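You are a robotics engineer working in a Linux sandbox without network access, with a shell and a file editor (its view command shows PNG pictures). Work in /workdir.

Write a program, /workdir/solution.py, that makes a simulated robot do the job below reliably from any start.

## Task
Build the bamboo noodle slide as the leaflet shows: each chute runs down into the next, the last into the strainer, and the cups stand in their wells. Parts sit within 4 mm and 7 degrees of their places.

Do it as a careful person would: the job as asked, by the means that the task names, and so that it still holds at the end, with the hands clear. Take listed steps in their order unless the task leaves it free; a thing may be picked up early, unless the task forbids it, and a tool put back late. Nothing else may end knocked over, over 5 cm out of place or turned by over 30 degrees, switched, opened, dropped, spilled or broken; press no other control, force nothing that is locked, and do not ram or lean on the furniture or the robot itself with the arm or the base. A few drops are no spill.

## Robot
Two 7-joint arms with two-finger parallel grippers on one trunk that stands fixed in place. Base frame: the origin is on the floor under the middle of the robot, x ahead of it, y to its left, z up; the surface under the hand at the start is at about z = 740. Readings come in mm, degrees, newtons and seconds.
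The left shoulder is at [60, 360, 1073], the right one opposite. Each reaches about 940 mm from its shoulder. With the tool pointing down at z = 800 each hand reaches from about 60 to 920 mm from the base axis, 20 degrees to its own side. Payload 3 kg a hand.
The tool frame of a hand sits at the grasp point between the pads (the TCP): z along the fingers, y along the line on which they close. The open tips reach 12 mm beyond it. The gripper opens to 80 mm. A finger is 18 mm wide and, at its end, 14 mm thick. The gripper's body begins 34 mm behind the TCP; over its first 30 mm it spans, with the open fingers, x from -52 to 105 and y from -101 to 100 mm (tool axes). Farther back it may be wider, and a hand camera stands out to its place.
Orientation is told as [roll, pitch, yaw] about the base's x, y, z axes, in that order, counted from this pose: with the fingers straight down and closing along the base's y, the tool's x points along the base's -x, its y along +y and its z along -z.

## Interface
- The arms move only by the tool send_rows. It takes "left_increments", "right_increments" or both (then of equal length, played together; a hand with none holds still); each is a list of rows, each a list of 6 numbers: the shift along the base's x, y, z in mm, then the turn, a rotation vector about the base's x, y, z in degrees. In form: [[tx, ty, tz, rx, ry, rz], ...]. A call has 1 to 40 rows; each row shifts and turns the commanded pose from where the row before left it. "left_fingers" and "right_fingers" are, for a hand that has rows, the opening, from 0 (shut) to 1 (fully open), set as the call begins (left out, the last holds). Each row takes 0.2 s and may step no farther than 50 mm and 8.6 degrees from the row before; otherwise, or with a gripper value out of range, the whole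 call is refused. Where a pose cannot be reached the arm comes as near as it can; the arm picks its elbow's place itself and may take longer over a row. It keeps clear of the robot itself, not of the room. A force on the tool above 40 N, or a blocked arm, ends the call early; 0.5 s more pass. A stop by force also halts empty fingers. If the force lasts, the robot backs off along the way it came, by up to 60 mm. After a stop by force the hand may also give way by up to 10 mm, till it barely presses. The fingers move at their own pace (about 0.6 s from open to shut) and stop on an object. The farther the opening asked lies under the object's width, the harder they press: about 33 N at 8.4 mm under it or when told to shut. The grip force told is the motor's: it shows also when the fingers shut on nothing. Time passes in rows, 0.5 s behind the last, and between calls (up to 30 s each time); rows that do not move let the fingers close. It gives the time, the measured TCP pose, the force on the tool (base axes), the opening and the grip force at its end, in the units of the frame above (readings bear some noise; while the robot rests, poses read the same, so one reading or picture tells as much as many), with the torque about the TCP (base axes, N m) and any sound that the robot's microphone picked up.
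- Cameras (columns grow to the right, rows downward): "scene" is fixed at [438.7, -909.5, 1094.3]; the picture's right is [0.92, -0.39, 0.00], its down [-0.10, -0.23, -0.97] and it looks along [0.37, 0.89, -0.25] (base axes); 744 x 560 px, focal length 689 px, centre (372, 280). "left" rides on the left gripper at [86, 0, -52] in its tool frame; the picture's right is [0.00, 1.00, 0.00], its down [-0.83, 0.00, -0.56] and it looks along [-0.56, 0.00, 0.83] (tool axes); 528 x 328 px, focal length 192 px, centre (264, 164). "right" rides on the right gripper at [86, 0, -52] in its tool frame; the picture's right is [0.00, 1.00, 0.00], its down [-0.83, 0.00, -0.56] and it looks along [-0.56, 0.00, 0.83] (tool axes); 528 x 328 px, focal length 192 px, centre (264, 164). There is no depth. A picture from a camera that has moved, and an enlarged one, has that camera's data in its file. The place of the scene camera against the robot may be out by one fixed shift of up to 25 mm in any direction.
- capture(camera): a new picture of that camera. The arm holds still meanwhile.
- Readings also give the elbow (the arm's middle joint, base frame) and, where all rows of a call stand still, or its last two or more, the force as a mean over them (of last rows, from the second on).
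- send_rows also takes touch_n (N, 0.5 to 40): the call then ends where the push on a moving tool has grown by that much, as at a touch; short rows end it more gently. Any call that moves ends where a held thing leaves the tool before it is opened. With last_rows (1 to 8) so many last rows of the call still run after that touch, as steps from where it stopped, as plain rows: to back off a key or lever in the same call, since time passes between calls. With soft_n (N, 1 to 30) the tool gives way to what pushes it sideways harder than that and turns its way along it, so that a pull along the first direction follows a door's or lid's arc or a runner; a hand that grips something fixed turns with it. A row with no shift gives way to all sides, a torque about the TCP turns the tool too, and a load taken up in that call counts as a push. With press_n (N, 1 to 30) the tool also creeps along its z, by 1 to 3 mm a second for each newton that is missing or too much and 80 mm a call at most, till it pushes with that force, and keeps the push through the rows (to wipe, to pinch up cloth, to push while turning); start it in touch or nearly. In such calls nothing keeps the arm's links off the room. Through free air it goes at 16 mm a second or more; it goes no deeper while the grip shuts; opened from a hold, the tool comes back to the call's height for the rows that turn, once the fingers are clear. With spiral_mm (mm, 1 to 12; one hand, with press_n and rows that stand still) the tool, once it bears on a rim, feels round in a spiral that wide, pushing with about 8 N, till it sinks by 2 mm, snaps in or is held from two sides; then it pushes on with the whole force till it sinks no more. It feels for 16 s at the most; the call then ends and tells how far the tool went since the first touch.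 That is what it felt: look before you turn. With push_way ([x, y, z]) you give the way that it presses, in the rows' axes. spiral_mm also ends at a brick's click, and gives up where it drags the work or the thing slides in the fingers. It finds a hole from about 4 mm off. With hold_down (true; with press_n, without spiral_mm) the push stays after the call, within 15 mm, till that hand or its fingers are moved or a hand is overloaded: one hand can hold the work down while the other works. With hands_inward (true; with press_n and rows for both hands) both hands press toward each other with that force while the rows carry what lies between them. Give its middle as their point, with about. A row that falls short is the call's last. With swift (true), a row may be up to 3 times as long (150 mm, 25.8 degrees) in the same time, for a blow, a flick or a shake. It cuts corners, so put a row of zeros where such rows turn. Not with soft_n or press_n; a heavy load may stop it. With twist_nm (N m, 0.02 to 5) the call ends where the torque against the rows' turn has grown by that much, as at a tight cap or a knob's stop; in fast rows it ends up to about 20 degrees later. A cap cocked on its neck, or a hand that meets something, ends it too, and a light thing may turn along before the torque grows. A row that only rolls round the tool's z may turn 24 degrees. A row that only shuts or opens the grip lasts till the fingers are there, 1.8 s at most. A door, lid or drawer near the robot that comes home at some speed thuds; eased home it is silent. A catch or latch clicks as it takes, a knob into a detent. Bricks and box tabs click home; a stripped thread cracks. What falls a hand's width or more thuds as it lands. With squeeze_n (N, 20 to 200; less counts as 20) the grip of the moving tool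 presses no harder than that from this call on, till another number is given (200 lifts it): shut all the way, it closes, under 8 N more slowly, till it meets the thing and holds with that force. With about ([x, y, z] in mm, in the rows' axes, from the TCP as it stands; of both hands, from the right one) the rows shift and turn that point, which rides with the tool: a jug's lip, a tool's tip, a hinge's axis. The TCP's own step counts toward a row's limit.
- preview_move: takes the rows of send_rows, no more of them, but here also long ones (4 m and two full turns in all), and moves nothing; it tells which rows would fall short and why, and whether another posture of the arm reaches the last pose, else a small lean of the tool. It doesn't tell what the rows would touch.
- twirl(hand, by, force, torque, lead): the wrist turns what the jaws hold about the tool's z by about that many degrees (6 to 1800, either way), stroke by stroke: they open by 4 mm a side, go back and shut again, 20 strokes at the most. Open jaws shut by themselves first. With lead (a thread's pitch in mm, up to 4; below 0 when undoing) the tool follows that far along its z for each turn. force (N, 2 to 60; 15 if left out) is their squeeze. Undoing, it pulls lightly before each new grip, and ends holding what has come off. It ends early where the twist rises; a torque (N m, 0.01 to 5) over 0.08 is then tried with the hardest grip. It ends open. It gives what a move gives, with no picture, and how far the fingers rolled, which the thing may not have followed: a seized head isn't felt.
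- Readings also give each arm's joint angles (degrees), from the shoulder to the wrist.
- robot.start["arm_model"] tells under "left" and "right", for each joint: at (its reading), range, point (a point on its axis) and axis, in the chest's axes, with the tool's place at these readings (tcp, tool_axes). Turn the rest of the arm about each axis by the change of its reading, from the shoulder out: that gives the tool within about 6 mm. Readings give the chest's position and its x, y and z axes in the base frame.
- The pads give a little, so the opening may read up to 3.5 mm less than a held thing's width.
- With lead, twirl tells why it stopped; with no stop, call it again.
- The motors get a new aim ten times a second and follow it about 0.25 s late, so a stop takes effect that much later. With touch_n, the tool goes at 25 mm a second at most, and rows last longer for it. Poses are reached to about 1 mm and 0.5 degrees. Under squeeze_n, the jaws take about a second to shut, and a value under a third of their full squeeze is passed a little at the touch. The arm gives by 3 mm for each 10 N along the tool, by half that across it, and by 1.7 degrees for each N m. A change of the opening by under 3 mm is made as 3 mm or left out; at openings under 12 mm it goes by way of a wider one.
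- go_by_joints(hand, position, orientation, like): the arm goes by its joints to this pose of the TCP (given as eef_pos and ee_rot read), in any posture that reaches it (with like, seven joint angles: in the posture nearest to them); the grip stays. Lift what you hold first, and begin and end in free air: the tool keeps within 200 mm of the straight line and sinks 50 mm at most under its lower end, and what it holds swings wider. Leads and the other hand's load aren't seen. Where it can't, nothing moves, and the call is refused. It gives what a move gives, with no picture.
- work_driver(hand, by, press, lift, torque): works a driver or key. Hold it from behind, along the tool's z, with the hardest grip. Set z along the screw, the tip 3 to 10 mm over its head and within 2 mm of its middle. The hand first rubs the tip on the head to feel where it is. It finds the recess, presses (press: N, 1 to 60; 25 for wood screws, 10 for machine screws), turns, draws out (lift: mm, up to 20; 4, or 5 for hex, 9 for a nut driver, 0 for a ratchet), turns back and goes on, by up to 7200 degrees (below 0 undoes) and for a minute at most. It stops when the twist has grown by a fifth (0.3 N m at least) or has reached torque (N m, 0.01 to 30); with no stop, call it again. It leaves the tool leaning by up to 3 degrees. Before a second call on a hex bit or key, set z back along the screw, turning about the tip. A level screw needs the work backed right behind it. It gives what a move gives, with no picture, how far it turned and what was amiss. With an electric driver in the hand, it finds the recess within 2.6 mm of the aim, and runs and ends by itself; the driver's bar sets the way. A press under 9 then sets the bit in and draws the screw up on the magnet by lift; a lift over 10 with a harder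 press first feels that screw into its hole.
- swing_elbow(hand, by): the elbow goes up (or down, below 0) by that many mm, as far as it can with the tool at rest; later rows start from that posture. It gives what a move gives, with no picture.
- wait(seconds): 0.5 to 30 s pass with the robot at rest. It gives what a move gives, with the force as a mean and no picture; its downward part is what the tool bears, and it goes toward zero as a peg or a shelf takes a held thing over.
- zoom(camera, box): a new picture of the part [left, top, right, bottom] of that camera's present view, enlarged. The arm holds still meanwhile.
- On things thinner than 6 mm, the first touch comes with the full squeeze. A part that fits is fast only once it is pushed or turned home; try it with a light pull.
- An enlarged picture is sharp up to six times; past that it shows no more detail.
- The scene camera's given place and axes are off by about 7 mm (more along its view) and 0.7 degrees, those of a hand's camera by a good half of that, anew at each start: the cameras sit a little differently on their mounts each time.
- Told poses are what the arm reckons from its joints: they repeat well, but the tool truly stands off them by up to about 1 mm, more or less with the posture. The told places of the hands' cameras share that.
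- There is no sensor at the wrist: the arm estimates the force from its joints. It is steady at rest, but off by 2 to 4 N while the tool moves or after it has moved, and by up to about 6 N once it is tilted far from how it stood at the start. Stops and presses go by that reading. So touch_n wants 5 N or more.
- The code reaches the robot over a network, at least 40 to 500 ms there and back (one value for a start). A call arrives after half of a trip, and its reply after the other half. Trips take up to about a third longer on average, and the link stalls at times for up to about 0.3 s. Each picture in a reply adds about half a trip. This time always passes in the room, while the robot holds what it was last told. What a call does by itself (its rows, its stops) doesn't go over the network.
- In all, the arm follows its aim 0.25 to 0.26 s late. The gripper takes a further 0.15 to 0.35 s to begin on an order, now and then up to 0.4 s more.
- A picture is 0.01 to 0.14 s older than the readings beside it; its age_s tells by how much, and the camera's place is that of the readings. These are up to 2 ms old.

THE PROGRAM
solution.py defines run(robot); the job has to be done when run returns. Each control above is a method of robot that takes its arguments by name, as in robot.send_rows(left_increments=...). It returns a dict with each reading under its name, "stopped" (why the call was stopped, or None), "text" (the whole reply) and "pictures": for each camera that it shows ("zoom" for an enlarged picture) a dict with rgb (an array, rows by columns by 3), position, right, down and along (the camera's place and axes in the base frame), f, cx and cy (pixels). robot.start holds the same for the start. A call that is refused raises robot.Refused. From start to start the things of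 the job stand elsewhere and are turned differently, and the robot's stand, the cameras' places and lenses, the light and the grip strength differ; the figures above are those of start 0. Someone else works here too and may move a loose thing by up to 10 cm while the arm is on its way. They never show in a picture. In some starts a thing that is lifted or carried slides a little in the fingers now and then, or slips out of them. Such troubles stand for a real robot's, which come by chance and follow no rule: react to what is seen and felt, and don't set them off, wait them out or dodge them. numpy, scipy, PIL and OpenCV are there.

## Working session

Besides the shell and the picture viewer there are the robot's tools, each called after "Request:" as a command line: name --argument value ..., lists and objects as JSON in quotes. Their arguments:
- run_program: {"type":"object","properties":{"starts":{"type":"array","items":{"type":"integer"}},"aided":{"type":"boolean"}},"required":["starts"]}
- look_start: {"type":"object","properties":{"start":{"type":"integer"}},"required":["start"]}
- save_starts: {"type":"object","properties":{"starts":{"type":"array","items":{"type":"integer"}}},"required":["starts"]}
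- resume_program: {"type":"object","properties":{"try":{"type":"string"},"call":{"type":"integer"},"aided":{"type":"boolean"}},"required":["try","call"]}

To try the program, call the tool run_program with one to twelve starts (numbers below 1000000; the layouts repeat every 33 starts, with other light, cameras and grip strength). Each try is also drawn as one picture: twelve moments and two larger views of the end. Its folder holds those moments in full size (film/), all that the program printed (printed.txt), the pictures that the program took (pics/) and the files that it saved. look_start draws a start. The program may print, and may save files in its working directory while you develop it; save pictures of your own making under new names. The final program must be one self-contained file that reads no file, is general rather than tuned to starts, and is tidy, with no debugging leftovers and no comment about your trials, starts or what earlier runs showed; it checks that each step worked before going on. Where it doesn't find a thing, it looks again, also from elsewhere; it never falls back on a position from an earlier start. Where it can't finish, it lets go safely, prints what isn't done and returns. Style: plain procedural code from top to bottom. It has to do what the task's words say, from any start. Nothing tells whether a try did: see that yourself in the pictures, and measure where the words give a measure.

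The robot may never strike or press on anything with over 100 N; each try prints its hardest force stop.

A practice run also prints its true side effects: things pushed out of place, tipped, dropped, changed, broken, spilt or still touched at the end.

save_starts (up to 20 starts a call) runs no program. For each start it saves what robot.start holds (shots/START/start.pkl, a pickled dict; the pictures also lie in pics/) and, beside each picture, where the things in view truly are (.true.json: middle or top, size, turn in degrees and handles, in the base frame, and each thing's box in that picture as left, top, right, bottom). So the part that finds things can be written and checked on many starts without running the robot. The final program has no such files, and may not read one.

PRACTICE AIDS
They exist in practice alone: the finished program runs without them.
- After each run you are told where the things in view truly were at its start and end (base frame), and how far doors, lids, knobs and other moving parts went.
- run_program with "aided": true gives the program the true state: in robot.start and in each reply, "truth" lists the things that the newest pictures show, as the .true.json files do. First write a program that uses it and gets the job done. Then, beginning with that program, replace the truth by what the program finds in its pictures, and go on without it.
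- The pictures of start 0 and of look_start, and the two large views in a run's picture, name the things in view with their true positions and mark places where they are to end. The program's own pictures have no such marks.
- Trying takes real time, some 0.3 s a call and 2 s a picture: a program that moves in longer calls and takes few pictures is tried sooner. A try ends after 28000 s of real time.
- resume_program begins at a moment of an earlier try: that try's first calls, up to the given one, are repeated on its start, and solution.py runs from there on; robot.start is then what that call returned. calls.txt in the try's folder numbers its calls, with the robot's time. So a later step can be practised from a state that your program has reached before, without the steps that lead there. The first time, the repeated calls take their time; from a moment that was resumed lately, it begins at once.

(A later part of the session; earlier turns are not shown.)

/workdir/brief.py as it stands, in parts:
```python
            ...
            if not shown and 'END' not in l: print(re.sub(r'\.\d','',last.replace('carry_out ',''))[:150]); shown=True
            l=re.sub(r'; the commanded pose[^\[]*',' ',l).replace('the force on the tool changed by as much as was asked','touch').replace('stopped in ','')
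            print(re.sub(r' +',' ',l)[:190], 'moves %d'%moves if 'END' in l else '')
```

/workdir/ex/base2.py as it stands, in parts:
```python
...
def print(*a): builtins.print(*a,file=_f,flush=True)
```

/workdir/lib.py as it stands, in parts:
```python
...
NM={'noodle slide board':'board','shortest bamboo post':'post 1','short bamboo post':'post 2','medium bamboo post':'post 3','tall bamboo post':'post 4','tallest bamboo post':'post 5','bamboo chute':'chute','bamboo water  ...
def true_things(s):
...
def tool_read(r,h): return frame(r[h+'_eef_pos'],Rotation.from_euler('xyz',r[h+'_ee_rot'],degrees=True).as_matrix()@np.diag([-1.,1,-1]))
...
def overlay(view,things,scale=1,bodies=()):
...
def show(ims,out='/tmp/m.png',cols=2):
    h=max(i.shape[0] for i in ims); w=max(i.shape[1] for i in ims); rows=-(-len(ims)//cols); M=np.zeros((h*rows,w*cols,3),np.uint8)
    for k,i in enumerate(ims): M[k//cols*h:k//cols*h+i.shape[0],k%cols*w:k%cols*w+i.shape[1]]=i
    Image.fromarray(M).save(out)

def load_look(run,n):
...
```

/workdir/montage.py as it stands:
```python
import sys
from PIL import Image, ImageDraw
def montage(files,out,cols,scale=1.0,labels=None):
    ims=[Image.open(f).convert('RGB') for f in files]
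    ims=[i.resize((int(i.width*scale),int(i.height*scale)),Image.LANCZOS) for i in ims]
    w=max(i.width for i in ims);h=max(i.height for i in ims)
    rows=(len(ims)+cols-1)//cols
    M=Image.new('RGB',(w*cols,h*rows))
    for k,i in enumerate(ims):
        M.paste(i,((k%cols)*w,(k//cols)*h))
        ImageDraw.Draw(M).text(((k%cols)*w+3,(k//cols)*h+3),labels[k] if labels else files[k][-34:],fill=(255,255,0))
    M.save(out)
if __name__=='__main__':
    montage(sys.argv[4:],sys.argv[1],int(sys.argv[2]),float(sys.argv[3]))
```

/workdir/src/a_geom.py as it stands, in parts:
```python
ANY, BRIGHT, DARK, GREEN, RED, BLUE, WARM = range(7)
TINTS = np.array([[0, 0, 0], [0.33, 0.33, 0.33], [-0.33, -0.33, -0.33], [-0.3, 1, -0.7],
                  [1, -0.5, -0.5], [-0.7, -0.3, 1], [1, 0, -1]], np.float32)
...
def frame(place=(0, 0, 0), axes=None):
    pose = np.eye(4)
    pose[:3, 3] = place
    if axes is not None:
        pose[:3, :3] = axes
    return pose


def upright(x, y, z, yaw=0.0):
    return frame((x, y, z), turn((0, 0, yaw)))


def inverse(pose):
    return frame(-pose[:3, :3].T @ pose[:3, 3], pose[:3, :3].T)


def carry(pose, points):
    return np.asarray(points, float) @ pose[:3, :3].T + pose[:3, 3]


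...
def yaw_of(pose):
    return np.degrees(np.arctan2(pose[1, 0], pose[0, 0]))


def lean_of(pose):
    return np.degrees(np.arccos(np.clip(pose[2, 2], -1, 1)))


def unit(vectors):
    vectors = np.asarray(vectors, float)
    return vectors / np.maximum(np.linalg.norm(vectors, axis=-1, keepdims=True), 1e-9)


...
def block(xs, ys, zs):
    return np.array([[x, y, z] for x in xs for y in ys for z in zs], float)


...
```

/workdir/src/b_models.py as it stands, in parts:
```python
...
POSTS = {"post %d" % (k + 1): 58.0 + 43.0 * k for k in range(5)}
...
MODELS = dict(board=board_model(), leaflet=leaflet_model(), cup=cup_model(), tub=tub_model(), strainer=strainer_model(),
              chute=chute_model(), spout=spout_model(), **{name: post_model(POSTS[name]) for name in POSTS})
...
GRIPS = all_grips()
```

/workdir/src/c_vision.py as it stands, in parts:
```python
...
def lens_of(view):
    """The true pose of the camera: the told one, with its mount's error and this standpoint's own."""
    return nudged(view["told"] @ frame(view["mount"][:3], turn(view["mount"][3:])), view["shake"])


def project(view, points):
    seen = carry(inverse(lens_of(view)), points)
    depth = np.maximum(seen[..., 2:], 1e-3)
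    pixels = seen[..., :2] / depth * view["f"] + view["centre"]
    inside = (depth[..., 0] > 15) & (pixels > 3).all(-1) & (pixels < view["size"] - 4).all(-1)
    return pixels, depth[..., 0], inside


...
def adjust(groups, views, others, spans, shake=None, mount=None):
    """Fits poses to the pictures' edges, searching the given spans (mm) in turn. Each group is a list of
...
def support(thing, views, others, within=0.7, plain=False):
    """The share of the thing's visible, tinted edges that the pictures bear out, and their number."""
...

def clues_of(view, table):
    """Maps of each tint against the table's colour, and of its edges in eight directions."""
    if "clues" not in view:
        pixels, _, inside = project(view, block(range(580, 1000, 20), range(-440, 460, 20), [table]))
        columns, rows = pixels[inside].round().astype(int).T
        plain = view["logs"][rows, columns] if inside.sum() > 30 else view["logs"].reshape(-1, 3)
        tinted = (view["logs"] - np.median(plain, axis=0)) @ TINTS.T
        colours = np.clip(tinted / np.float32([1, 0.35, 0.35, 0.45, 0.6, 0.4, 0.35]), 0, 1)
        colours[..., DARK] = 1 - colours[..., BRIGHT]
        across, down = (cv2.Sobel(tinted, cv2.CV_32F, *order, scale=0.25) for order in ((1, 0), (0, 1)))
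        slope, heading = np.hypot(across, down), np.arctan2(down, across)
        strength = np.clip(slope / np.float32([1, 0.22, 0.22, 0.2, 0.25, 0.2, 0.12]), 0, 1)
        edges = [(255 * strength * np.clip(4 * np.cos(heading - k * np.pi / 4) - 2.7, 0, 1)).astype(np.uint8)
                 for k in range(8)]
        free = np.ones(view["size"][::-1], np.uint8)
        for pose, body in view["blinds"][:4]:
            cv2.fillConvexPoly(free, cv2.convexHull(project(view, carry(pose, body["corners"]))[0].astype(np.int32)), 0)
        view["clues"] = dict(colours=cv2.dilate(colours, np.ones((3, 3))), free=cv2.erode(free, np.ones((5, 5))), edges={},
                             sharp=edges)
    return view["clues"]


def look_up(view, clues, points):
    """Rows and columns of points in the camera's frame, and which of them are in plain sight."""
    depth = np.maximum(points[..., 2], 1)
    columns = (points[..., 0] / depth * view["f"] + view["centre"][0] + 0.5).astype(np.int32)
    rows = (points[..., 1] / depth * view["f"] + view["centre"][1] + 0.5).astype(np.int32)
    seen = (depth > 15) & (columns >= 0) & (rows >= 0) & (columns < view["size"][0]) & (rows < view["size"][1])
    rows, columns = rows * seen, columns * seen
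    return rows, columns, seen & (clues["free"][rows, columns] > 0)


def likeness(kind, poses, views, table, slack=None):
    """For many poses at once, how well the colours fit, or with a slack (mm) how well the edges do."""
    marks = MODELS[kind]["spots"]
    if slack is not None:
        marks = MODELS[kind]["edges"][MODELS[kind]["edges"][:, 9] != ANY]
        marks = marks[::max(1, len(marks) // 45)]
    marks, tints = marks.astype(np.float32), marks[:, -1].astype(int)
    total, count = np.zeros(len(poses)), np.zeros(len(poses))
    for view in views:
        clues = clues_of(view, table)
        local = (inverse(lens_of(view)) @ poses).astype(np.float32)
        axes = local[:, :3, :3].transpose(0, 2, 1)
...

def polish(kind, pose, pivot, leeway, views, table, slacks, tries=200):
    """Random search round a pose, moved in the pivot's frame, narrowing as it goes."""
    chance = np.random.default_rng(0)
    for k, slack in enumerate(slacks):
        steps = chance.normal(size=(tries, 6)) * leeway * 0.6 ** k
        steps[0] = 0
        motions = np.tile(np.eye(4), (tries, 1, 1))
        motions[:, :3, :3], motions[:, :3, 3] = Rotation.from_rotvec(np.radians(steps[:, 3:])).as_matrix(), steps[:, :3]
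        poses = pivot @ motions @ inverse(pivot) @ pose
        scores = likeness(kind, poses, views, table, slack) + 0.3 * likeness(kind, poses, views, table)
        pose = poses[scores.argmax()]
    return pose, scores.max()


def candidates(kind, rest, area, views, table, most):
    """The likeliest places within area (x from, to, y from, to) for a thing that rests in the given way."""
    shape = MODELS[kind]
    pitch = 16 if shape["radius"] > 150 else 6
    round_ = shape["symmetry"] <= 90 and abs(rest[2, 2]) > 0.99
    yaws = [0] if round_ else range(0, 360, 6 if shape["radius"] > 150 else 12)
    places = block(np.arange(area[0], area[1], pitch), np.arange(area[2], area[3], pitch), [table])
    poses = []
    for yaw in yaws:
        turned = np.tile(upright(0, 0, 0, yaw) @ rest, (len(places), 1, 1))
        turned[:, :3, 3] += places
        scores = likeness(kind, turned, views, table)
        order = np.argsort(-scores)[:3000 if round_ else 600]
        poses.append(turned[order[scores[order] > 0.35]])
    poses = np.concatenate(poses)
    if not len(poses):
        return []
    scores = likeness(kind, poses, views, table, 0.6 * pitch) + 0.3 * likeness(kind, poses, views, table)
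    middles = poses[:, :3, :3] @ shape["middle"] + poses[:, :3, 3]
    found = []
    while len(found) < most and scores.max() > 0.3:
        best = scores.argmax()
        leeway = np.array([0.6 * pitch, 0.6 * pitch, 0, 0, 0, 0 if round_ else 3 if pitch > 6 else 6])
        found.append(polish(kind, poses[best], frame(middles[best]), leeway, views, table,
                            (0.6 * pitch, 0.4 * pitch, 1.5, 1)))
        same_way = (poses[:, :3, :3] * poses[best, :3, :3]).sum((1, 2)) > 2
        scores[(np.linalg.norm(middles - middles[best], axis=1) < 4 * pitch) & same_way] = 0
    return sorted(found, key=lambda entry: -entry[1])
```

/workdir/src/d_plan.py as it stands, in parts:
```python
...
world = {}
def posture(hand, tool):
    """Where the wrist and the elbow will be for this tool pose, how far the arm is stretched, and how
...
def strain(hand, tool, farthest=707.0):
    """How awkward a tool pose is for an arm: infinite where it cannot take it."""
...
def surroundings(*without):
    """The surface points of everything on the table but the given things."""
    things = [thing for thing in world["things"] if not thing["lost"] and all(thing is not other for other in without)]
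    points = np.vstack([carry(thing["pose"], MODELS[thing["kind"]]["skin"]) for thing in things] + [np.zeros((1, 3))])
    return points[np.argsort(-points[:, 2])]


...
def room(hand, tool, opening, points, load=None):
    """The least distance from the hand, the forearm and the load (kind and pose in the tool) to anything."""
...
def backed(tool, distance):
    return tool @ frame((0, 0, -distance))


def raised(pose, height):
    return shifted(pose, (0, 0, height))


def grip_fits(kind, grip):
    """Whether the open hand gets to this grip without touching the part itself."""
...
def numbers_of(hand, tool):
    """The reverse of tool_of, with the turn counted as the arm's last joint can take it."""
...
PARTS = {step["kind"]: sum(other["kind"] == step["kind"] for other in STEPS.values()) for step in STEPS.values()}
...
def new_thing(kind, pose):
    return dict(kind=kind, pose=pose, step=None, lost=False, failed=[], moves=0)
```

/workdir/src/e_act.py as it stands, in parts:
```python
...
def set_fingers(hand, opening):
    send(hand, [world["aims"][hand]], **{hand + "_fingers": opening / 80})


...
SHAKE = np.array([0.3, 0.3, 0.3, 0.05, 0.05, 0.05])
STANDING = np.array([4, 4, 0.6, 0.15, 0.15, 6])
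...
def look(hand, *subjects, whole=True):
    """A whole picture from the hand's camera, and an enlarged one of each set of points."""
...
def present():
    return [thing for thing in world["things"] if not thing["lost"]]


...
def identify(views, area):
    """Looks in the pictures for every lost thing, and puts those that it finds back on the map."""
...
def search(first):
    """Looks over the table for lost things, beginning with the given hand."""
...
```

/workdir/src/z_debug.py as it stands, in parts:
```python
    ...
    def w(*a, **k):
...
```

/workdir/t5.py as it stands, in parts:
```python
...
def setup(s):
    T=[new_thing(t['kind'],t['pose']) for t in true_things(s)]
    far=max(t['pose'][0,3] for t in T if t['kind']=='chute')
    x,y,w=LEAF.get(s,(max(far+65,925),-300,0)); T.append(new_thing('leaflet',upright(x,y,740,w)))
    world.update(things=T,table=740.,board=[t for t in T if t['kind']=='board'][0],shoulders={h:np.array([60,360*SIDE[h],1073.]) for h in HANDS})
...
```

View /workdir/runs/010_start4/film.png

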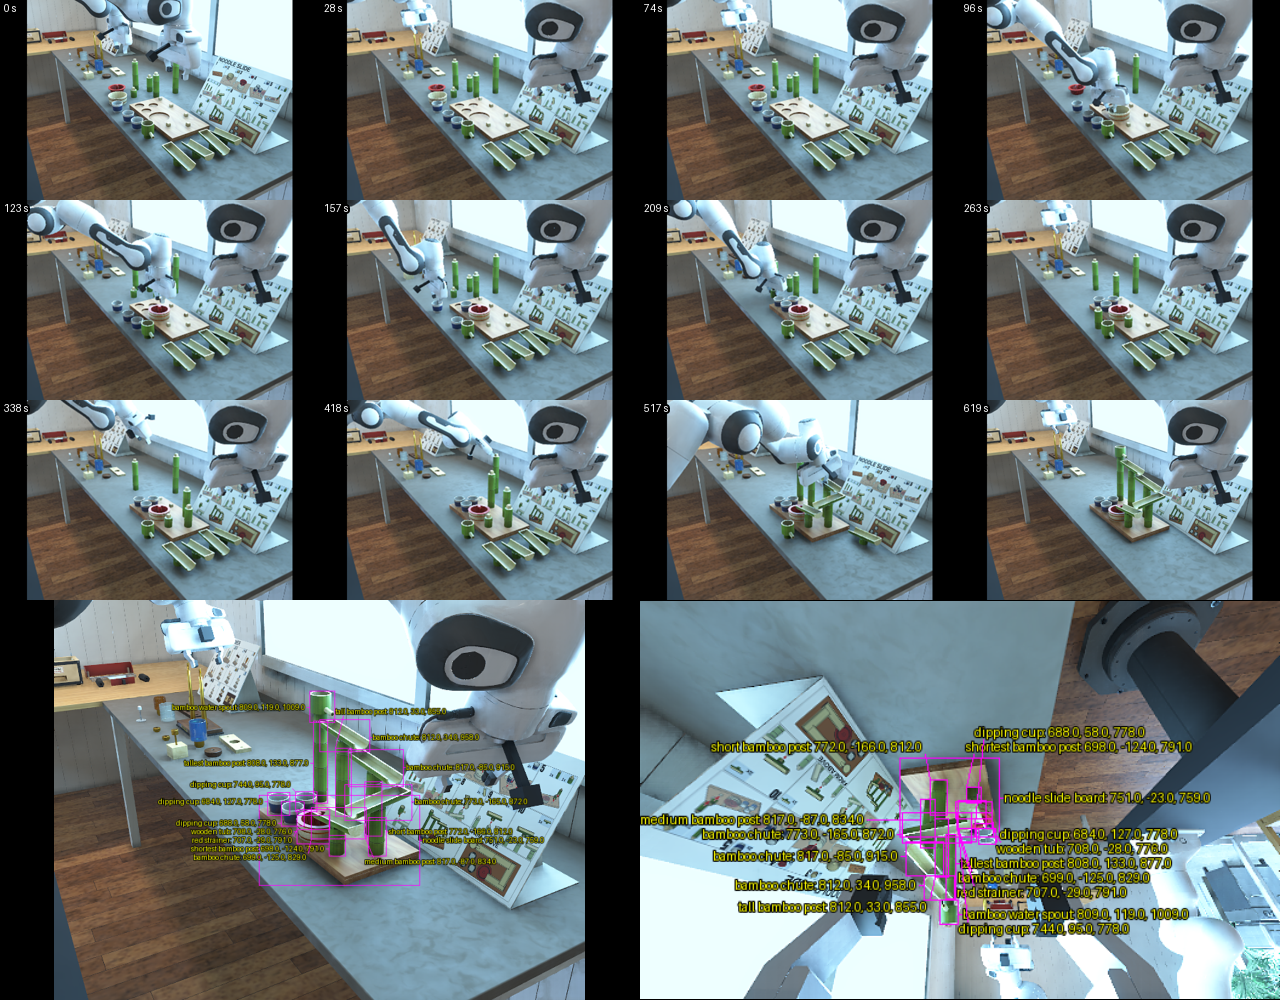

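```bash
cd /workdir && f(){ awk -v a=$2 -v b=$3 '$1>=a && $1<=b' runs/010_start$1/out.txt | sed -e 's/; the commanded pose[^[]*/ /' -e 's/the force on the tool changed by as much as was asked/touch/' | cut -c1-220; echo; }; f 6 199 212; f 6 398 430; f 7 433 450; f 12 60 100; f 12 135 150; f 12 313 330
```

```text
  199    look025 #128 left [715.3 127.7 836.9  -0.4  -0.1 -72.3] [192, 597] o 63.5 q [ 91. -11.  47. -46.]
  199    check_seat cup 3 True [-0.2  0.  -0.1 -0.2  0.1 -0. ] (0.92, 200)
  199  install post 1
  199   carry_out <left post 1 w33 lean33 hd210 final=False cost2.7 at (730.9,274.7,740.4|y6.7 l0.0) goal (630.0,0.0,740.1|y3.1 l0.0)> post 1
  209     look026 #132 left [ 710.4  259.9  807.3   -0.2   33.9 -143.3] [192, 875] o 44.5 q [109. -70.  24. -70.]
  209     fit_standing -> (0.80,174) <post 1 (730.4,274.1,740.5|y13.1 l0.1)> [2] 
  209    take FAILED
  209   carry_out <left post 1 w33 lean23 hd195 final=True cost5.2 at (730.4,274.1,740.5|y13.1 l0.1) goal (734.4,-123.5,762.1|y3.1 l0.1)> post 1

  398   carry_out <right chute w43 lean12 hd0 final=True cost3.1 at (601.7,-356.1,740.3|y-82.3 l0.0) goal (734.5,-123.5,804.3|y93.2 l0.2)> chute 1
  405     look050 #256 right [ 601.9 -346.8  819.    -0.2  -12.   -81.9] [192, 373] o 55.9 q [129. -10.  27.  96.]
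  405     fit_standing -> (0.11,184) <chute (600.7,-356.6,740.4|y-82.6 l0.0)> [2] 
  405    take FAILED
  405   search right
  416    look051 #260 right [ 749.8 -220.1 1020.6    0.2   29.8  180.3] [192] o 79.9 q [ 109.  -38.   26. -141.]
  421    look052 #262 right [ 698.9 -330.2 1031.3   -0.    -0.3   80.4] [192] o 79.9 q [101.  -7.  62. -73.]
  421     fit_standing -> (0.82,78) <chute (576.7,-437.0,740.1|y-78.8 l0.0)> [2] 0 
  421    identified <board (785.4,-20.9,740.4|y-86.9 l0.1)> <chute (864.6,-305.4,740.1|y82.4 l0.0)> <chute (753.0,-343.1,740.3|y-85.0 l0.0)> <chute (576.7,-437.0,740.1|y-78.8 l0.0)> <chute (677.9,-323.2,740.3|y93.9 l0.0)
  421   carry_out <right chute w43 lean12 hd0 final=True cost1.7 at (576.7,-437.0,740.1|y-78.8 l0.0) goal (734.3,-122.9,804.1|y93.1 l0.1)> chute 1

  433   carry_out <right chute w43 lean16 hd0 final=True cost1.9 at (858.5,-318.8,739.9|y74.8 l0.0) goal (724.6,-108.2,804.6|y92.3 l0.1)> chute 1
  438     look049 #250 right [ 849.7 -327.6  819.3  -10.9  -12.    76. ] [192, 344] o 56.3 q [ 74.  -6.  37. -75.]
  438     fit_standing -> (0.70,184) <chute (859.5,-319.7,740.1|y74.1 l0.0)> [2] 
  440        #252 no touch None [857.8, -316.0, 778.0] F [0.1, 0.7, -0.1] o 56.3
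  442     felt True off at point [-1.7  3.7  1.4] track [ 0.2  0.7  0.7 -0.3  0.1 -0.2]
  444    take FAILED
  444   carry_out <right chute w43 lean12 hd0 final=True cost2.1 at (859.5,-319.7,740.1|y74.1 l0.0) goal (724.6,-108.2,804.6|y92.3 l0.1)> chute 1
  447     look050 #257 right [ 856.9 -328.   821.    -0.3  -11.8   74.1] [192, 345] o 56.3 q [ 54.  -4.  58. -74.]
  447     fit_standing -> (0.99,180) <chute (859.1,-322.0,740.3|y74.1 l0.0)> [2] 
  449        #259 no touch None [859.4, -322.1, 777.4] F [-0.3, -0.6, 0.2] o 56.3

   63    fit_standing -> (0.91,425) <strainer (627.7,394.9,740.0|y-0.1 l0.0)> [20] 0 
   63    fit_standing -> (0.83,1173) <spout (587.8,-105.9,740.1|y-93.7 l0.0)> [20] 0 
   63    fit_standing -> (0.76,963) <tub (636.1,251.0,740.6|y0.3 l0.0)> [20] 0 
   63    fit_standing -> (0.81,1071) <post 1 (809.6,229.8,740.5|y18.9 l0.1)> [20] 0 
   63    fit_standing -> (0.77,571) <chute (600.3,-340.9,740.0|y-99.4 l0.0)> [20] 0 
   63    fit_standing -> (0.75,629) <chute (759.0,-332.8,740.1|y-89.8 l0.0)> [20] 0 
   63    fit_standing -> (0.75,1107) <cup (615.0,70.0,740.1|y0.0 l0.0)> [20] 0 
   63    fit_standing -> (0.72,559) <chute (681.7,-342.3,740.0|y91.5 l0.0)> [20] 0 
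   63    fit_standing -> (0.82,631) <post 2 (730.6,346.1,740.2|y2.6 l0.1)> [20] 0 
   63    fit_standing -> (0.80,892) <cup (603.8,-26.6,740.0|y0.1 l0.0)> [20] 0 
   63    fit_standing -> (0.80,955) <post 3 (891.7,222.9,740.6|y11.7 l0.1)> [20] 0 
   63    fit_standing -> (0.86,465) <post 4 (755.6,403.9,740.1|y-1.7 l0.1)> [20] 0 
   63    fit_standing -> (0.74,923) <cup (603.8,147.2,740.1|y-0.0 l0.0)> [20] 0 
   63    fit_standing -> (0.70,597) <chute (824.7,-336.3,739.7|y90.7 l0.0)> [20] 0 
   63    fit_standing -> (0.79,696) <post 5 (837.3,293.2,740.4|y-3.2 l0.1)> [20] 0 
   63   identified <board (769.2,-10.2,739.8|y-91.3 l0.0)> <tub (636.1,251.0,740.6|y0.3 l0.0)> <strainer (627.7,394.9,740.0|y-0.1 l0.0)> <cup (615.0,70.0,740.1|y0.0 l0.0)> <cup (603.8,-26.6,740.0|y0.1 l0.0)> <cup (603.8,
   63  install tub
   63   search left
   89    look009 #39 left [ 748.9  200.  1069.8    0.    29.9 -179.8] [192] o 79.9 q [ 107.  -24.   29. -149.]
   95    look010 #41 left [ 719.4  290.5 1080.1   -4.   -13.9  -75. ] [192] o 79.9 q [ 91.  12.  69. -76.]
   95    identified <board (769.3,-9.8,740.0|y-91.2 l0.0)> <tub (636.1,251.0,740.6|y0.3 l0.0)> <strainer (627.7,394.9,740.0|y-0.1 l0.0)> <cup (615.0,70.0,740.1|y0.0 l0.0)> <cup (603.8,-26.6,740.0|y0.1 l0.0)> <cup (603.8,

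  135   carry_out <left tub w4 lean5 hd22 final=True cost0.1 at (636.1,251.0,740.6|y0.3 l0.0) goal (726.6,-13.9,754.0|y-1.3 l0.0)> tub
  142     look015 #58 left [615.7 298.5 820.5  -5.4   0.   22.6] [192, 425] o 18.6 q [126.  16.  26.  15.]
  142     fit_standing -> (0.97,226) <tub (636.3,251.7,740.5|y-0.2 l0.0)> [2] 
  142     check_map lost [('<strainer (627.7,394.9,740.0|y-0.1 l0.0)>', (0.25, 87))]
  142    take FAILED
  142   search left

  313    look032 #148 left [707.3 151.5 835.2  -0.3 -12.5 -61.1] [192, 605] o 63.7 q [104.  -8.  30. -42.]
  313    check_seat cup 3 True [ 0.  -0.3 -0.3 -0.3 -0.   0. ] (0.94, 204)
  313  install post 1
  313   carry_out <left post 1 w33 lean12 hd0 final=True cost4.7 at (809.6,229.8,740.5|y18.9 l0.1) goal (710.3,-107.8,762.2|y-1.4 l0.0)> post 1
  327     look033 #152 left [801.9 225.8 814.9  -0.2 -12.1  19.1] [192, 605] o 44.8 q [ 83. -11.  36.  38.]
  327     fit_standing -> (0.91,170) <post 1 (809.9,230.0,740.3|y13.1 l0.1)> [2] 
  327    take FAILED
  327   carry_out <left post 1 w33 lean23 hd195 final=True cost3.0 at (809.9,230.0,740.3|y13.1 l0.1) goal (710.3,-107.8,762.2|y-1.4 l0.0)> post 1
```

```bash
cd /workdir && grep -n "identified" runs/010_start12/out.txt | head -1 | cut -c700-1200; awk '$1>=142 && $1<=175' runs/010_start12/out.txt | grep fit_standing | cut -c1-150; grep -n "identified" runs/010_start2/out.txt | head -1 | grep -o "<leaflet[^>]*>[A-Z]*"; tail -8 runs/010_start2/out.txt | cut -c1-200
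cat > t6.py <<'E'
from t5 import *
setup(2)
ch=max([t for t in world['things'] if t['kind']=='chute'],key=lambda t:t['pose'][0,3])
for t in world['things']:
    if t['kind']=='chute' and t is not ch: t['lost']=True
pts=surroundings(ch)
for fam in GRIPS['chute']:
    for g in fam:
        tool=ch['pose']@g['tool']
        st=posture('right',tool)[2]
        if st<725: print(g['width'],g['heading'],numbers_of('right',tool),'stretch %.0f %.0f %.0f'%(st,posture('right',backed(tool,45))[2],posture('right',raised(tool,32))[2]),'fits',grip_fits('chute',g),'strain',strain('right',tool),'room %.1f'%room('right',tool,g['opening'],pts))
E
python3 t6.py
```

```text
9,  1.1,  2.6,  0.3,  0.2, -0.2]), array([-1.5,  1.1, -9.7,  0.2, -0. , -0.2])]
  142     fit_standing -> (0.97,226) <tub (636.3,251.7,740.5|y-0.2 l0.0)> [2] 
  158     fit_standing -> (0.93,80) <strainer (665.8,451.2,739.8|y-0.0 l0.0)> [2] 0 
  167     fit_standing -> (0.92,224) <tub (636.3,251.3,740.3|y-0.5 l0.0)> [2] 
<leaflet (1002.8,-248.2,740.1|y-2.6 l0.0)>
  534      look063 #331 left [ 845.9  148.9 1053.4   -0.1   24.4 -180. ] [192, 501] o 51.5 q [  72.  -12.   46. -158.]
  534      look064 #332 right [ 660.5 -509.1 1074.1   -0.4  -25.    80.3] [1152] o 60.1 q [ 101.   12.   69. -102.]
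  534     held True slip(tool) [-0.1 -0.1  0.2 -0.2 -0.1  0.3] pose (846.2,149.0,999.1|y-90.3 l0.3) board (781.1,-2.4,739.3|y-91.0 l0.0) sup (0.73, 328)
  536        #334 STOP stopped in row 12 (left hand): the force on the tool changed by as much as was asked; the commanded pose now lies on the row's line, as far along as t [846.8, 149.5, 1030.3] F [
  539     felt False off at point [-0.6  0.3  3.6] track [-2.2  0.   0.  -0.  -0.2  0.7]
  542    look065 #338 left [ 828.3  149.6 1071.4   -0.1   24.3 -180. ] [192, 644] o 63.4 q [  77.  -12.   46. -157.]
  542    check_seat spout True [-0.9 -0.1  0.3 -0.1 -0.1  0.7] (0.87, 290)
  548  END real 788 cpu 52
4.6 0 [ 922.92 -205.77  778.15  -27.77    0.84   94.48] stretch 719 691 713 fits True strain inf room 0.9
4.6 0 [ 922.92 -205.77  778.15   27.77   -0.84  -85.52] stretch 719 691 713 fits True strain inf room 0.9
4.6 0 [ 922.92 -205.77  778.15  -27.99   11.88   91.5 ] stretch 725 699 719 fits True strain inf room -3.7
4.6 0 [ 922.92 -205.77  778.15   27.99  -11.88  -88.5 ] stretch 725 699 719 fits True strain inf room -3.7
4.6 0 [ 922.92 -205.77  778.15  -27.94  -10.2    97.46] stretch 718 690 712 fits True strain inf room 8.5
4.6 0 [ 922.92 -205.77  778.15   27.94   10.2   -82.54] stretch 718 690 712 fits True strain inf room 8.5
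4.6 0 [ 922.92 -205.77  778.15  -28.49  -21.21  100.49] stretch 722 696 716 fits True strain inf room 13.7
4.6 0 [ 922.92 -205.77  778.15   28.49   21.21  -79.51] stretch 722 696 716 fits True strain inf room 13.7
4.1 90 [ 945.16 -272.29  788.7     7.43   33.82  183.14] stretch 721 689 714 fits True strain inf room 30.0
4.1 90 [ 945.16 -272.29  788.7    -7.43  -33.82    3.14] stretch 721 689 714 fits True strain inf room 22.4
4.1 90 [ 945.16 -272.29  788.7     7.74   43.76  183.83] stretch 711 673 703 fits True strain inf room 29.0
4.1 90 [ 945.16 -272.29  788.7    -7.74  -43.76    3.83] stretch 711 673 703 fits True strain inf room 3.5
4.1 90 [ 945.16 -272.29  788.7     8.06   51.71  184.42] stretch 709 667 700 fits True strain inf room 22.5
4.1 90 [ 945.16 -272.29  788.7    -8.06  -51.71    4.42] stretch 709 667 700 fits True strain inf room -10.6
```

```bash
cd /workdir && cat > tries.py <<'E'
import sys,re,glob,collections
# tries.py RUN: heights of failed descents
for d in sorted(glob.glob('runs/%s_start*'%sys.argv[1]),key=lambda d:int(d.split('start')[1])):
    out=[];cur=None;held=False
    for l in open(d+'/out.txt'):
        m=re.search(r'carry_out <(\w+) (\w+ ?\d?) ?w(\d+) lean(\d+).*final=(\w+).*> (.*)',l)
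        if m: cur=[m.group(6)+' '+m.group(1)[0]+' w'+m.group(3)+' l'+m.group(4)+('' if m.group(5)=='True' else ' aside '+m.group(2)),[]]; out.append(cur); held=False
        if ' held ' in l and 'slip' in l: held=True
        if 'felt' in l and held: cur[1].append(round(float(re.search(r'\[(.*?)\]',l).group(1).split()[2])-3,1))
    print(d[5:],'; '.join('%s %s'%(a,b) for a,b in out if len(b)>1 or 'aside' in a or (b and abs(b[0])>1.5)))
E
python3 tries.py 010; grep "identified" runs/010_start12/out.txt | head -1 | grep -o "<[^>]*>LOST"; for s in 2 4 6 7 9 12; do grep "identified" runs/010_start$s/out.txt | tail -1 | grep -o "<leaflet.*"; done
```

```text
010_start1 
010_start2 post 1 l w33 l0 aside post 1 [0.2]; post 2 l w33 l0 aside post 2 [1.0]
010_start4 post 2 l w33 l0 aside post 2 [0.0]; post 4 l w33 l23 [12.9, 12.6, 9.6, 0.4]; chute 4 r w4 l7 aside chute  [-0.8]; spout l w51 l12 [1.7]
010_start5 
010_start6 post 1 l w33 l33 aside post 1 []; post 2 l w33 l0 aside post 2 [0.8]; chute 4 r w4 l13 aside chute  [-0.7]
010_start7 post 2 l w33 l0 aside post 2 [2.2]
010_start8 
010_start9 chute 4 r w4 l13 aside chute  [-1.0]
010_start10 
010_start11 
010_start12 post 2 l w33 l12 aside post 2 [0.6]; chute 4 r w43 l0 aside chute  [0.0]
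010_start13 
<leaflet (0.0,0.0,0.0|y0.0 l0.0)>LOST
<leaflet (1002.8,-248.2,740.1|y-2.6 l0.0)> [array([-1.5, -0.8, -0.4,  0.2,  0.2, -0.1]), array([ 2.4,  5.1,  3. ,  0.3, -0. ,  0. ])]
<leaflet (887.1,-231.4,739.9|y-2.1 l0.0)> [array([ 0.2, -1.9,  0. ,  0.1, -0.2, -0.3]), array([ 0.4, -0.3,  1. ,  0.1, -0.2, -0.3])]
<leaflet (1000.5,-280.0,740.2|y1.3 l0.0)> [array([ 1.3, -7.4,  5.1,  0. , -0. ,  0.1]), array([ 0.7,  0.6,  0.7, -0.3,  0.3, -0.2])]
<leaflet (984.7,-313.2,739.8|y-2.7 l0.0)> [array([-1.2,  1.5, -9.4,  0. , -0.1, -0. ]), array([ 2. ,  3.5,  5.9, -0. , -0. , -0.4])]
<leaflet (898.2,-290.4,740.0|y-3.1 l0.0)> [array([ 3.3,  1.7,  1.6, -0.1, -0.3,  0.2]), array([-1.1,  1.2, -2.1, -0.3, -0.4, -0. ])]
<leaflet (935.1,-364.3,739.9|y10.0 l0.0)> [array([-2.9,  1.1,  2.6,  0.3,  0.2, -0.2]), array([-1.5,  1.1, -9.7,  0.2, -0. , -0.2])]
```

```bash
cd /workdir && python3 - <<'E'
import re
p='src/c_vision.py'; s=open(p).read()
old=s[s.index('def clues_of(view, table):'):s.index('def look_up(')]
new='''def clues_of(view, table):
    """Maps of each tint against the table's colour, and of its edges in eight directions."""
    if "clues" not in view:
        pixels, _, inside = project(view, block(range(580, 1000, 20), range(-440, 460, 20), [table]))
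        columns, rows = pixels[inside].round().astype(int).T
        plain = view["logs"][rows, columns] if inside.sum() > 30 else view["logs"].reshape(-1, 3)
        tinted = (view["logs"] - np.median(plain, axis=0)) @ TINTS[1:].T
        colours = np.clip(tinted / np.float32([0.35, 0.35, 0.45, 0.6, 0.4, 0.35]), 0, 1)
        colours[..., DARK - 1] = 1 - colours[..., BRIGHT - 1]
        across, down = (cv2.Sobel(tinted, cv2.CV_32F, *order, scale=0.25) for order in ((1, 0), (0, 1)))
        slope, heading = np.hypot(across, down), np.arctan2(down, across)
        strength = np.clip(slope / np.float32([0.22, 0.22, 0.2, 0.25, 0.2, 0.12]), 0, 1)
        edges = [(255 * strength * np.clip(4 * np.cos(heading - k * np.pi / 4) - 2.7, 0, 1)).astype(np.uint8)
                 for k in range(8)]
        free = np.ones(view["size"][::-1], np.uint8)
        for pose, body in view["blinds"][:4]:
            corners = project(view, carry(pose, body["corners"]))[0].astype(np.int32)
            cv2.fillConvexPoly(free, cv2.convexHull(corners), 0)
        view["clues"] = dict(colours=cv2.dilate((255 * colours).astype(np.uint8), np.ones((3, 3))),
                             free=cv2.erode(free, np.ones((5, 5))), edges={0: np.stack(edges)})
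    return view["clues"]


def widened(clues, reach):
    """The edge maps spread by so many pixels to all sides, and the stride at which they are kept."""
    stride = (reach + 3) // 2
    if reach not in clues["edges"]:
        kernel, first = np.ones((2 * reach + 1, 2 * reach + 1)), (stride - 1) // 2
        layers = [cv2.dilate(layer, kernel)[first::stride, first::stride] for layer in clues["edges"][0]]
        clues["edges"][reach] = np.pad(np.stack(layers), ((0, 0), (0, 1), (0, 1), (0, 0)))
    return clues["edges"][reach], stride


'''
s=s.replace(old,new)
old=s[s.index('    marks = MODELS[kind]["spots"]\n'):s.index('def polish(')]
new='''    if len(poses) > 3000:
        return np.concatenate([likeness(kind, part, views, table, slack) for part in np.array_split(poses, 2)])
    marks = MODELS[kind]["spots"]
    if slack is not None:
        marks = MODELS[kind]["edges"][MODELS[kind]["edges"][:, 9] != ANY]
        marks = marks[::max(1, len(marks) // 45)]
    marks, tints = marks.astype(np.float32), marks[:, -1].astype(int) - 1
    total, count = np.zeros(len(poses)), np.zeros(len(poses))
    for view in views:
        clues = clues_of(view, table)
        local = (inverse(lens_of(view)) @ poses).astype(np.float32)
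        axes = local[:, :3, :3].transpose(0, 2, 1)
        points = marks[:, :3] @ axes + local[:, None, :3, 3]
        rows, columns, seen = look_up(view, clues, points)
        if not seen.any():
            continue
        if slack is None:
            values = clues["colours"][rows, columns, tints]
        else:
            maps, stride = widened(clues, int(min(slack * view["f"] / np.median(points[..., 2][seen]) + 0.3, 12)))
            sheet = np.cross(points, marks[:, 3:6] @ axes)
            sheet *= np.sign((sheet * (marks[:, 6:9] @ axes)).sum(2, keepdims=True))
            heading = np.round(np.arctan2(sheet[..., 1], sheet[..., 0]) * 4 / np.pi).astype(int) % 8
            values = maps[heading, rows // stride, columns // stride, tints]
        total += (values * seen).sum(1) / 255
        count += seen.sum(1)
    return total / (count + 0.4 * len(marks))


'''
s=s.replace(old,new); open(p,'w').write(s)
p='src/e_act.py'; s=open(p).read()
s=s.replace('''**{hand + "_fingers": opening / 80})''','''**{hand + "_fingers": min(opening / 80, 1.0)})''')
open(p,'w').write(s)
E
cat > t7.py <<'E'
# offline survey from saved looks
from lib import *
import resource
def survey_views(run):
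    V=[];mounts={}
    for n in range(1,9):
        d=load_look(run,n)
        h='left' if n<5 else 'right'
        for v in d['views']: v['mount']=mounts.setdefault(h,np.zeros(6)); V.append(v)
    world['cameras']={h:dict(mount=m) for h,m in mounts.items()}
    return V,d
def do_survey(views):
    world.update(things=[],board=None,table=740.)
    wides = [view for view in views if view["f"] < 1.1 * min(other["f"] for other in views)]
    for pose, _ in candidates("board", np.eye(4), (600, 1000, -300, 300), wides, world["table"], 3)[:2]:
        board = dict(new_thing("board", pose), step="board")
        adjust([([board], frame(pose[:3, 3]), np.array([20, 20, 0.4, 0.01, 0.01, 5]))], views, [],
               (10, 10, 8, 6, 5, 4, 3, 2, 1.5, 1, 1), SHAKE, np.array([4, 4, 4, 0.5, 0.5, 0.5]))
        if support(board, views, [])[0] > 0.6:
            world.update(board=board, table=board["pose"][2, 3], things=[board])
            for kind, count in dict(PARTS, leaflet=1).items():
                world["things"] += [dict(new_thing(kind, np.eye(4)), lost=True) for _ in range(count)]
            identify(views, (540, 1100, -520, 560)); return wides
if __name__=='__main__':
  for run in sys.argv[1:]:
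    t0=time.time(); V,d=survey_views(run); W=do_survey(V); T=true_things(int(run.split('start')[1])%33)
    err=[min(np.linalg.norm(t['pose'][:2,3]-u['pose'][:2,3]) for u in T if u['kind']==t['kind']) for t in world['things'] if t['kind']!='leaflet']
    print(run,'%.0fs'%(time.time()-t0),'MB',resource.getrusage(0).ru_maxrss//1024,'max err %.1f'%max(err),[t['kind'] for t in world['things'] if t['lost']],world['things'][-1]['pose'][:2,3],'%.1f'%yaw_of(world['things'][-1]['pose']))
    for pose,score in candidates('leaflet',np.eye(4),(540,1100,-520,560),W,world['table'],5):
        trial=new_thing('leaflet',pose); adjust([([trial], frame(pose[:3, 3]), STANDING * (2, 2, 0.1, 0.1, 0.1, 1))], W, present()[:-1], (3, 2, 1.5))
        print('   ',pose[:2,3],'%.0f %.2f'%(yaw_of(pose),score),support(trial,W,present()[:-1],1.5))
    show([overlay(v,present()) for v in W[3:]],cols=3)
E
python3 t7.py 010_start1 010_start5 010_start12
```

```text
010_start1 18s MB 302 max err 1.3 [] [1008.79 -246.18] -3.8
    [1007.68 -245.51] -4 0.92 (np.float64(0.8031914893617021), 188)
    [1006.39 -289.01] -3 0.62 (np.float64(0.5252525252525253), 198)
    [1015.27 -164.28] -4 0.62 (np.float64(0.5425531914893617), 188)
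    [1060.77 -241.95] 14 0.37 (np.float64(0.24550898203592814), 167)
    [1086.95 -277.09] 8 0.37 (np.float64(0.18831168831168832), 154)
010_start5 18s MB 459 max err 1.3 [] [ 973.36 -354.2 ] 9.9
    [ 972.03 -353.73] 10 0.73 (np.float64(0.7058823529411765), 221)
    [ 982.56 -404.51] 10 0.52 (np.float64(0.4841628959276018), 221)
    [709.34  17.  ] -4 0.42 (np.float64(0.14210526315789473), 190)
    [1076.5  -415.03] 19 0.32 (np.float64(0.20103092783505155), 194)
    [1098.97 -355.39] 42 0.28 (np.float64(0.1222707423580786), 229)
010_start12 20s MB 464 max err 1.2 ['leaflet'] [0. 0.] 0.0
    [ 952.25 -367.06] 16 0.38 (np.float64(0.31221719457013575), 221)
    [ 972.8  -476.34] 16 0.37 (np.float64(0.2781065088757396), 169)
    [1051.4  -400.74] 25 0.31 (np.float64(0.215311004784689), 209)
    [1036.39 -332.58] 43 0.28 (np.float64(0.27450980392156865), 204)
    [1070.48 -403.35] -141 0.26 (np.float64(0.27710843373493976), 166)
```

View /tmp/m.png

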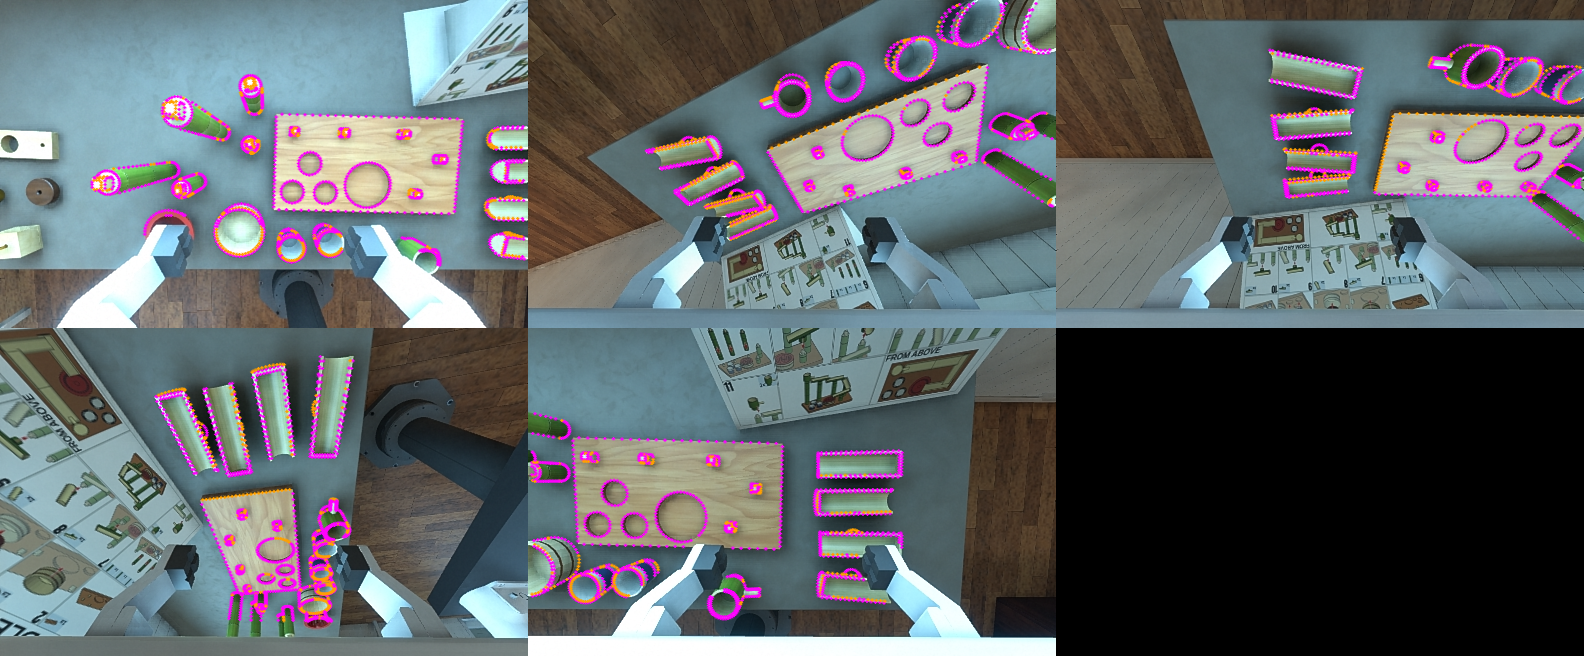

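```bash
cd /workdir && python3 - <<'E'
p='src/c_vision.py'; s=open(p).read()
s=s.replace('''poses.append(turned[order[scores[order] > 0.35]])''','''poses.append(turned[order[(scores[order] > 0.35) | (pitch > 6)]])''')
open(p,'w').write(s)
E
python3 t7.py 010_start12 | head -3
cat > t8.py <<'E'
from lib import *
import re
ims=[]
for run in sys.argv[1:]:
  prev=None
  for l in open('runs/%s/out.txt'%run):
    m=re.search(r'look(\d+) #\d+ (\w+)',l)
    if m:
        d=load_look(run,int(m.group(1))); h=m.group(2)
        th=[t for t in d['things'] if 'hold' in t and t['kind'] in POSTS]
        if not th or d['reading'][h+'_opening']>40: continue
        th=th[0]; tool=tool_read(d['reading'],h); V=d['views']
        y=tool[:3,1]; z=th['pose'][:3,2]; piv=frame(tool[:3,3],np.c_[unit(np.cross(y,z)),np.cross(z,unit(np.cross(y,z))),z])
        out=[]; p0=th['pose']
        for y0 in (0,-8,8):
            th['pose']=p0@upright(0,0,0,y0)
            adjust([([th],piv,np.array([2,.7,2,1,3,6.]))],V,present(),(3,3,2,1.5,1,1,.7,.7,.5,.5))
            out.append(yaw_of(inverse(p0)@th['pose']))
        tr=[t for t in d['truth'] if NM.get(t['name'])==th['kind']]
        print(run,m.group(1),th['kind'],'lean %.0f'%(180-lean_of(tool)),np.array(out),'true %.1f'%((tr[0]['yaw']-yaw_of(p0)+45)%90-45) if tr else None,[int(v['f']) for v in V])
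        if m.group(1) in('047','049') : ims+=[overlay(V[-1],[th])]
if ims: show(ims)
E
python3 t8.py 010_start4 010_start7 010_start9
```

```text
010_start12 19s MB 303 max err 1.2 ['leaflet'] [0. 0.] 0.0
    [ 952.25 -367.06] 16 0.38 (np.float64(0.31221719457013575), 221)
    [ 972.8  -476.34] 16 0.37 (np.float64(0.2781065088757396), 169)
010_start4 026 post 1 lean 12 [-0.17 -0.32 -0.04] true -0.4 [192, 479, 564]
010_start4 030 post 2 lean 0 [ 0.02 -0.2   0.3 ] true -0.3 [192, 546, 564]
010_start4 033 post 2 lean 0 [-0.13 -0.92  1.55] true -0.2 [192, 543, 559]
010_start4 037 post 3 lean 34 [-0.34 -0.49  6.51] true -0.4 [192, 559, 564]
010_start4 047 post 4 lean 25 [ 3.79 -4.64  3.9 ] true 3.7 [192, 576, 564]
010_start4 049 post 4 lean 25 [ 1.57 -5.04  3.85] true 3.5 [192, 576, 564]
010_start4 051 post 4 lean 24 [ 3.78 -5.21  3.84] true 3.5 [192, 577, 564]
010_start4 053 post 4 lean 24 [ 1.35 -5.37  3.68] true 2.8 [192, 576, 564]
010_start4 058 post 5 lean 44 [-0.81 -0.94  3.32] true -0.1 [192, 564]
010_start7 025 post 1 lean 24 [-1.14 -1.17 -1.09] true -1.6 [192, 460, 515]
010_start7 029 post 2 lean 1 [-1.31 -1.71  3.72] true -0.6 [192, 572, 515]
010_start7 032 post 2 lean 12 [ 0.08 -1.51  0.16] true -0.4 [192, 491, 527]
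010_start7 036 post 3 lean 44 [0.6  0.39 0.78] true 0.6 [192, 648, 515]
010_start7 042 post 4 lean 24 [ 0.1  -0.1   0.31] true 0.1 [192, 575, 515]
010_start7 046 post 5 lean 34 [-0.03 -3.89  4.7 ] true 1.9 [192, 942, 515]
010_start9 025 post 1 lean 12 [-0.35 -0.42 -0.29] true -0.7 [192, 437, 538]
010_start9 029 post 2 lean 34 [-0.06 -0.1  -0.02] true -0.4 [192, 549, 538]
010_start9 033 post 3 lean 44 [-0.26 -3.17  6.18] true 0.4 [192, 581, 538]
010_start9 039 post 4 lean 24 [-2.21 -6.82  2.57] true 1.9 [192, 629, 538]
010_start9 043 post 5 lean 24 [-0.35 -0.48 -0.21] true -0.7 [192, 843, 538]
```

View /tmp/m.png

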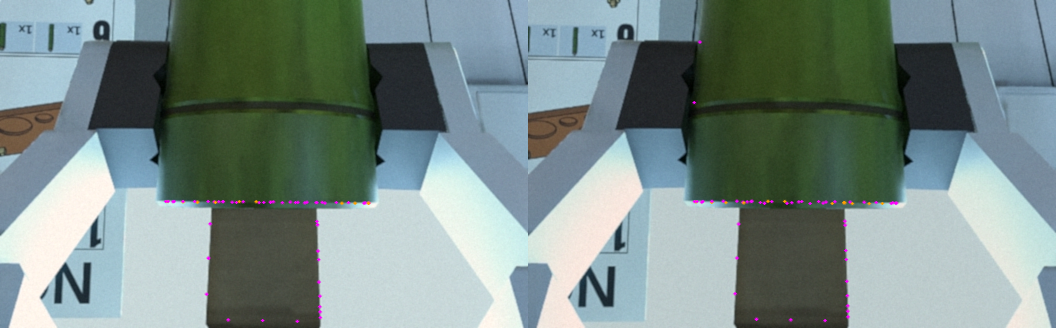

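```bash
cd /workdir && cat > t9.py <<'E'
from t7 import *
V,d=survey_views('010_start12'); W=do_survey(V)
P=np.array([upright(927,-322,740,9),upright(935,-364,740,10)])
for sl in (None,9.6,6,1.5): print(sl,likeness('leaflet',P,W,740,sl),[round(float(likeness('leaflet',P,[w],740,sl)[0]),2) for w in W])
t=new_thing('leaflet',P[0]); print(support(t,W,present(),1.5)); t2=new_thing('leaflet',P[1]); print(support(t2,W,present(),1.5))
show([overlay(v,[t]) for v in W[2:]],cols=3)
E
python3 t9.py
```

```text
None [0.48 0.46] [0.26, 0.23, 0.38, 0.25, 0.36, 0.31, 0.34, 0.39]
9.6 [0.69 0.64] [0.37, 0.36, 0.39, 0.27, 0.52, 0.48, 0.39, 0.54]
6 [0.66 0.55] [0.34, 0.35, 0.36, 0.26, 0.49, 0.47, 0.37, 0.54]
1.5 [0.57 0.42] [0.29, 0.34, 0.27, 0.25, 0.36, 0.39, 0.35, 0.52]
(np.float64(0.6052631578947368), 228)
(np.float64(0.45161290322580644), 217)
```

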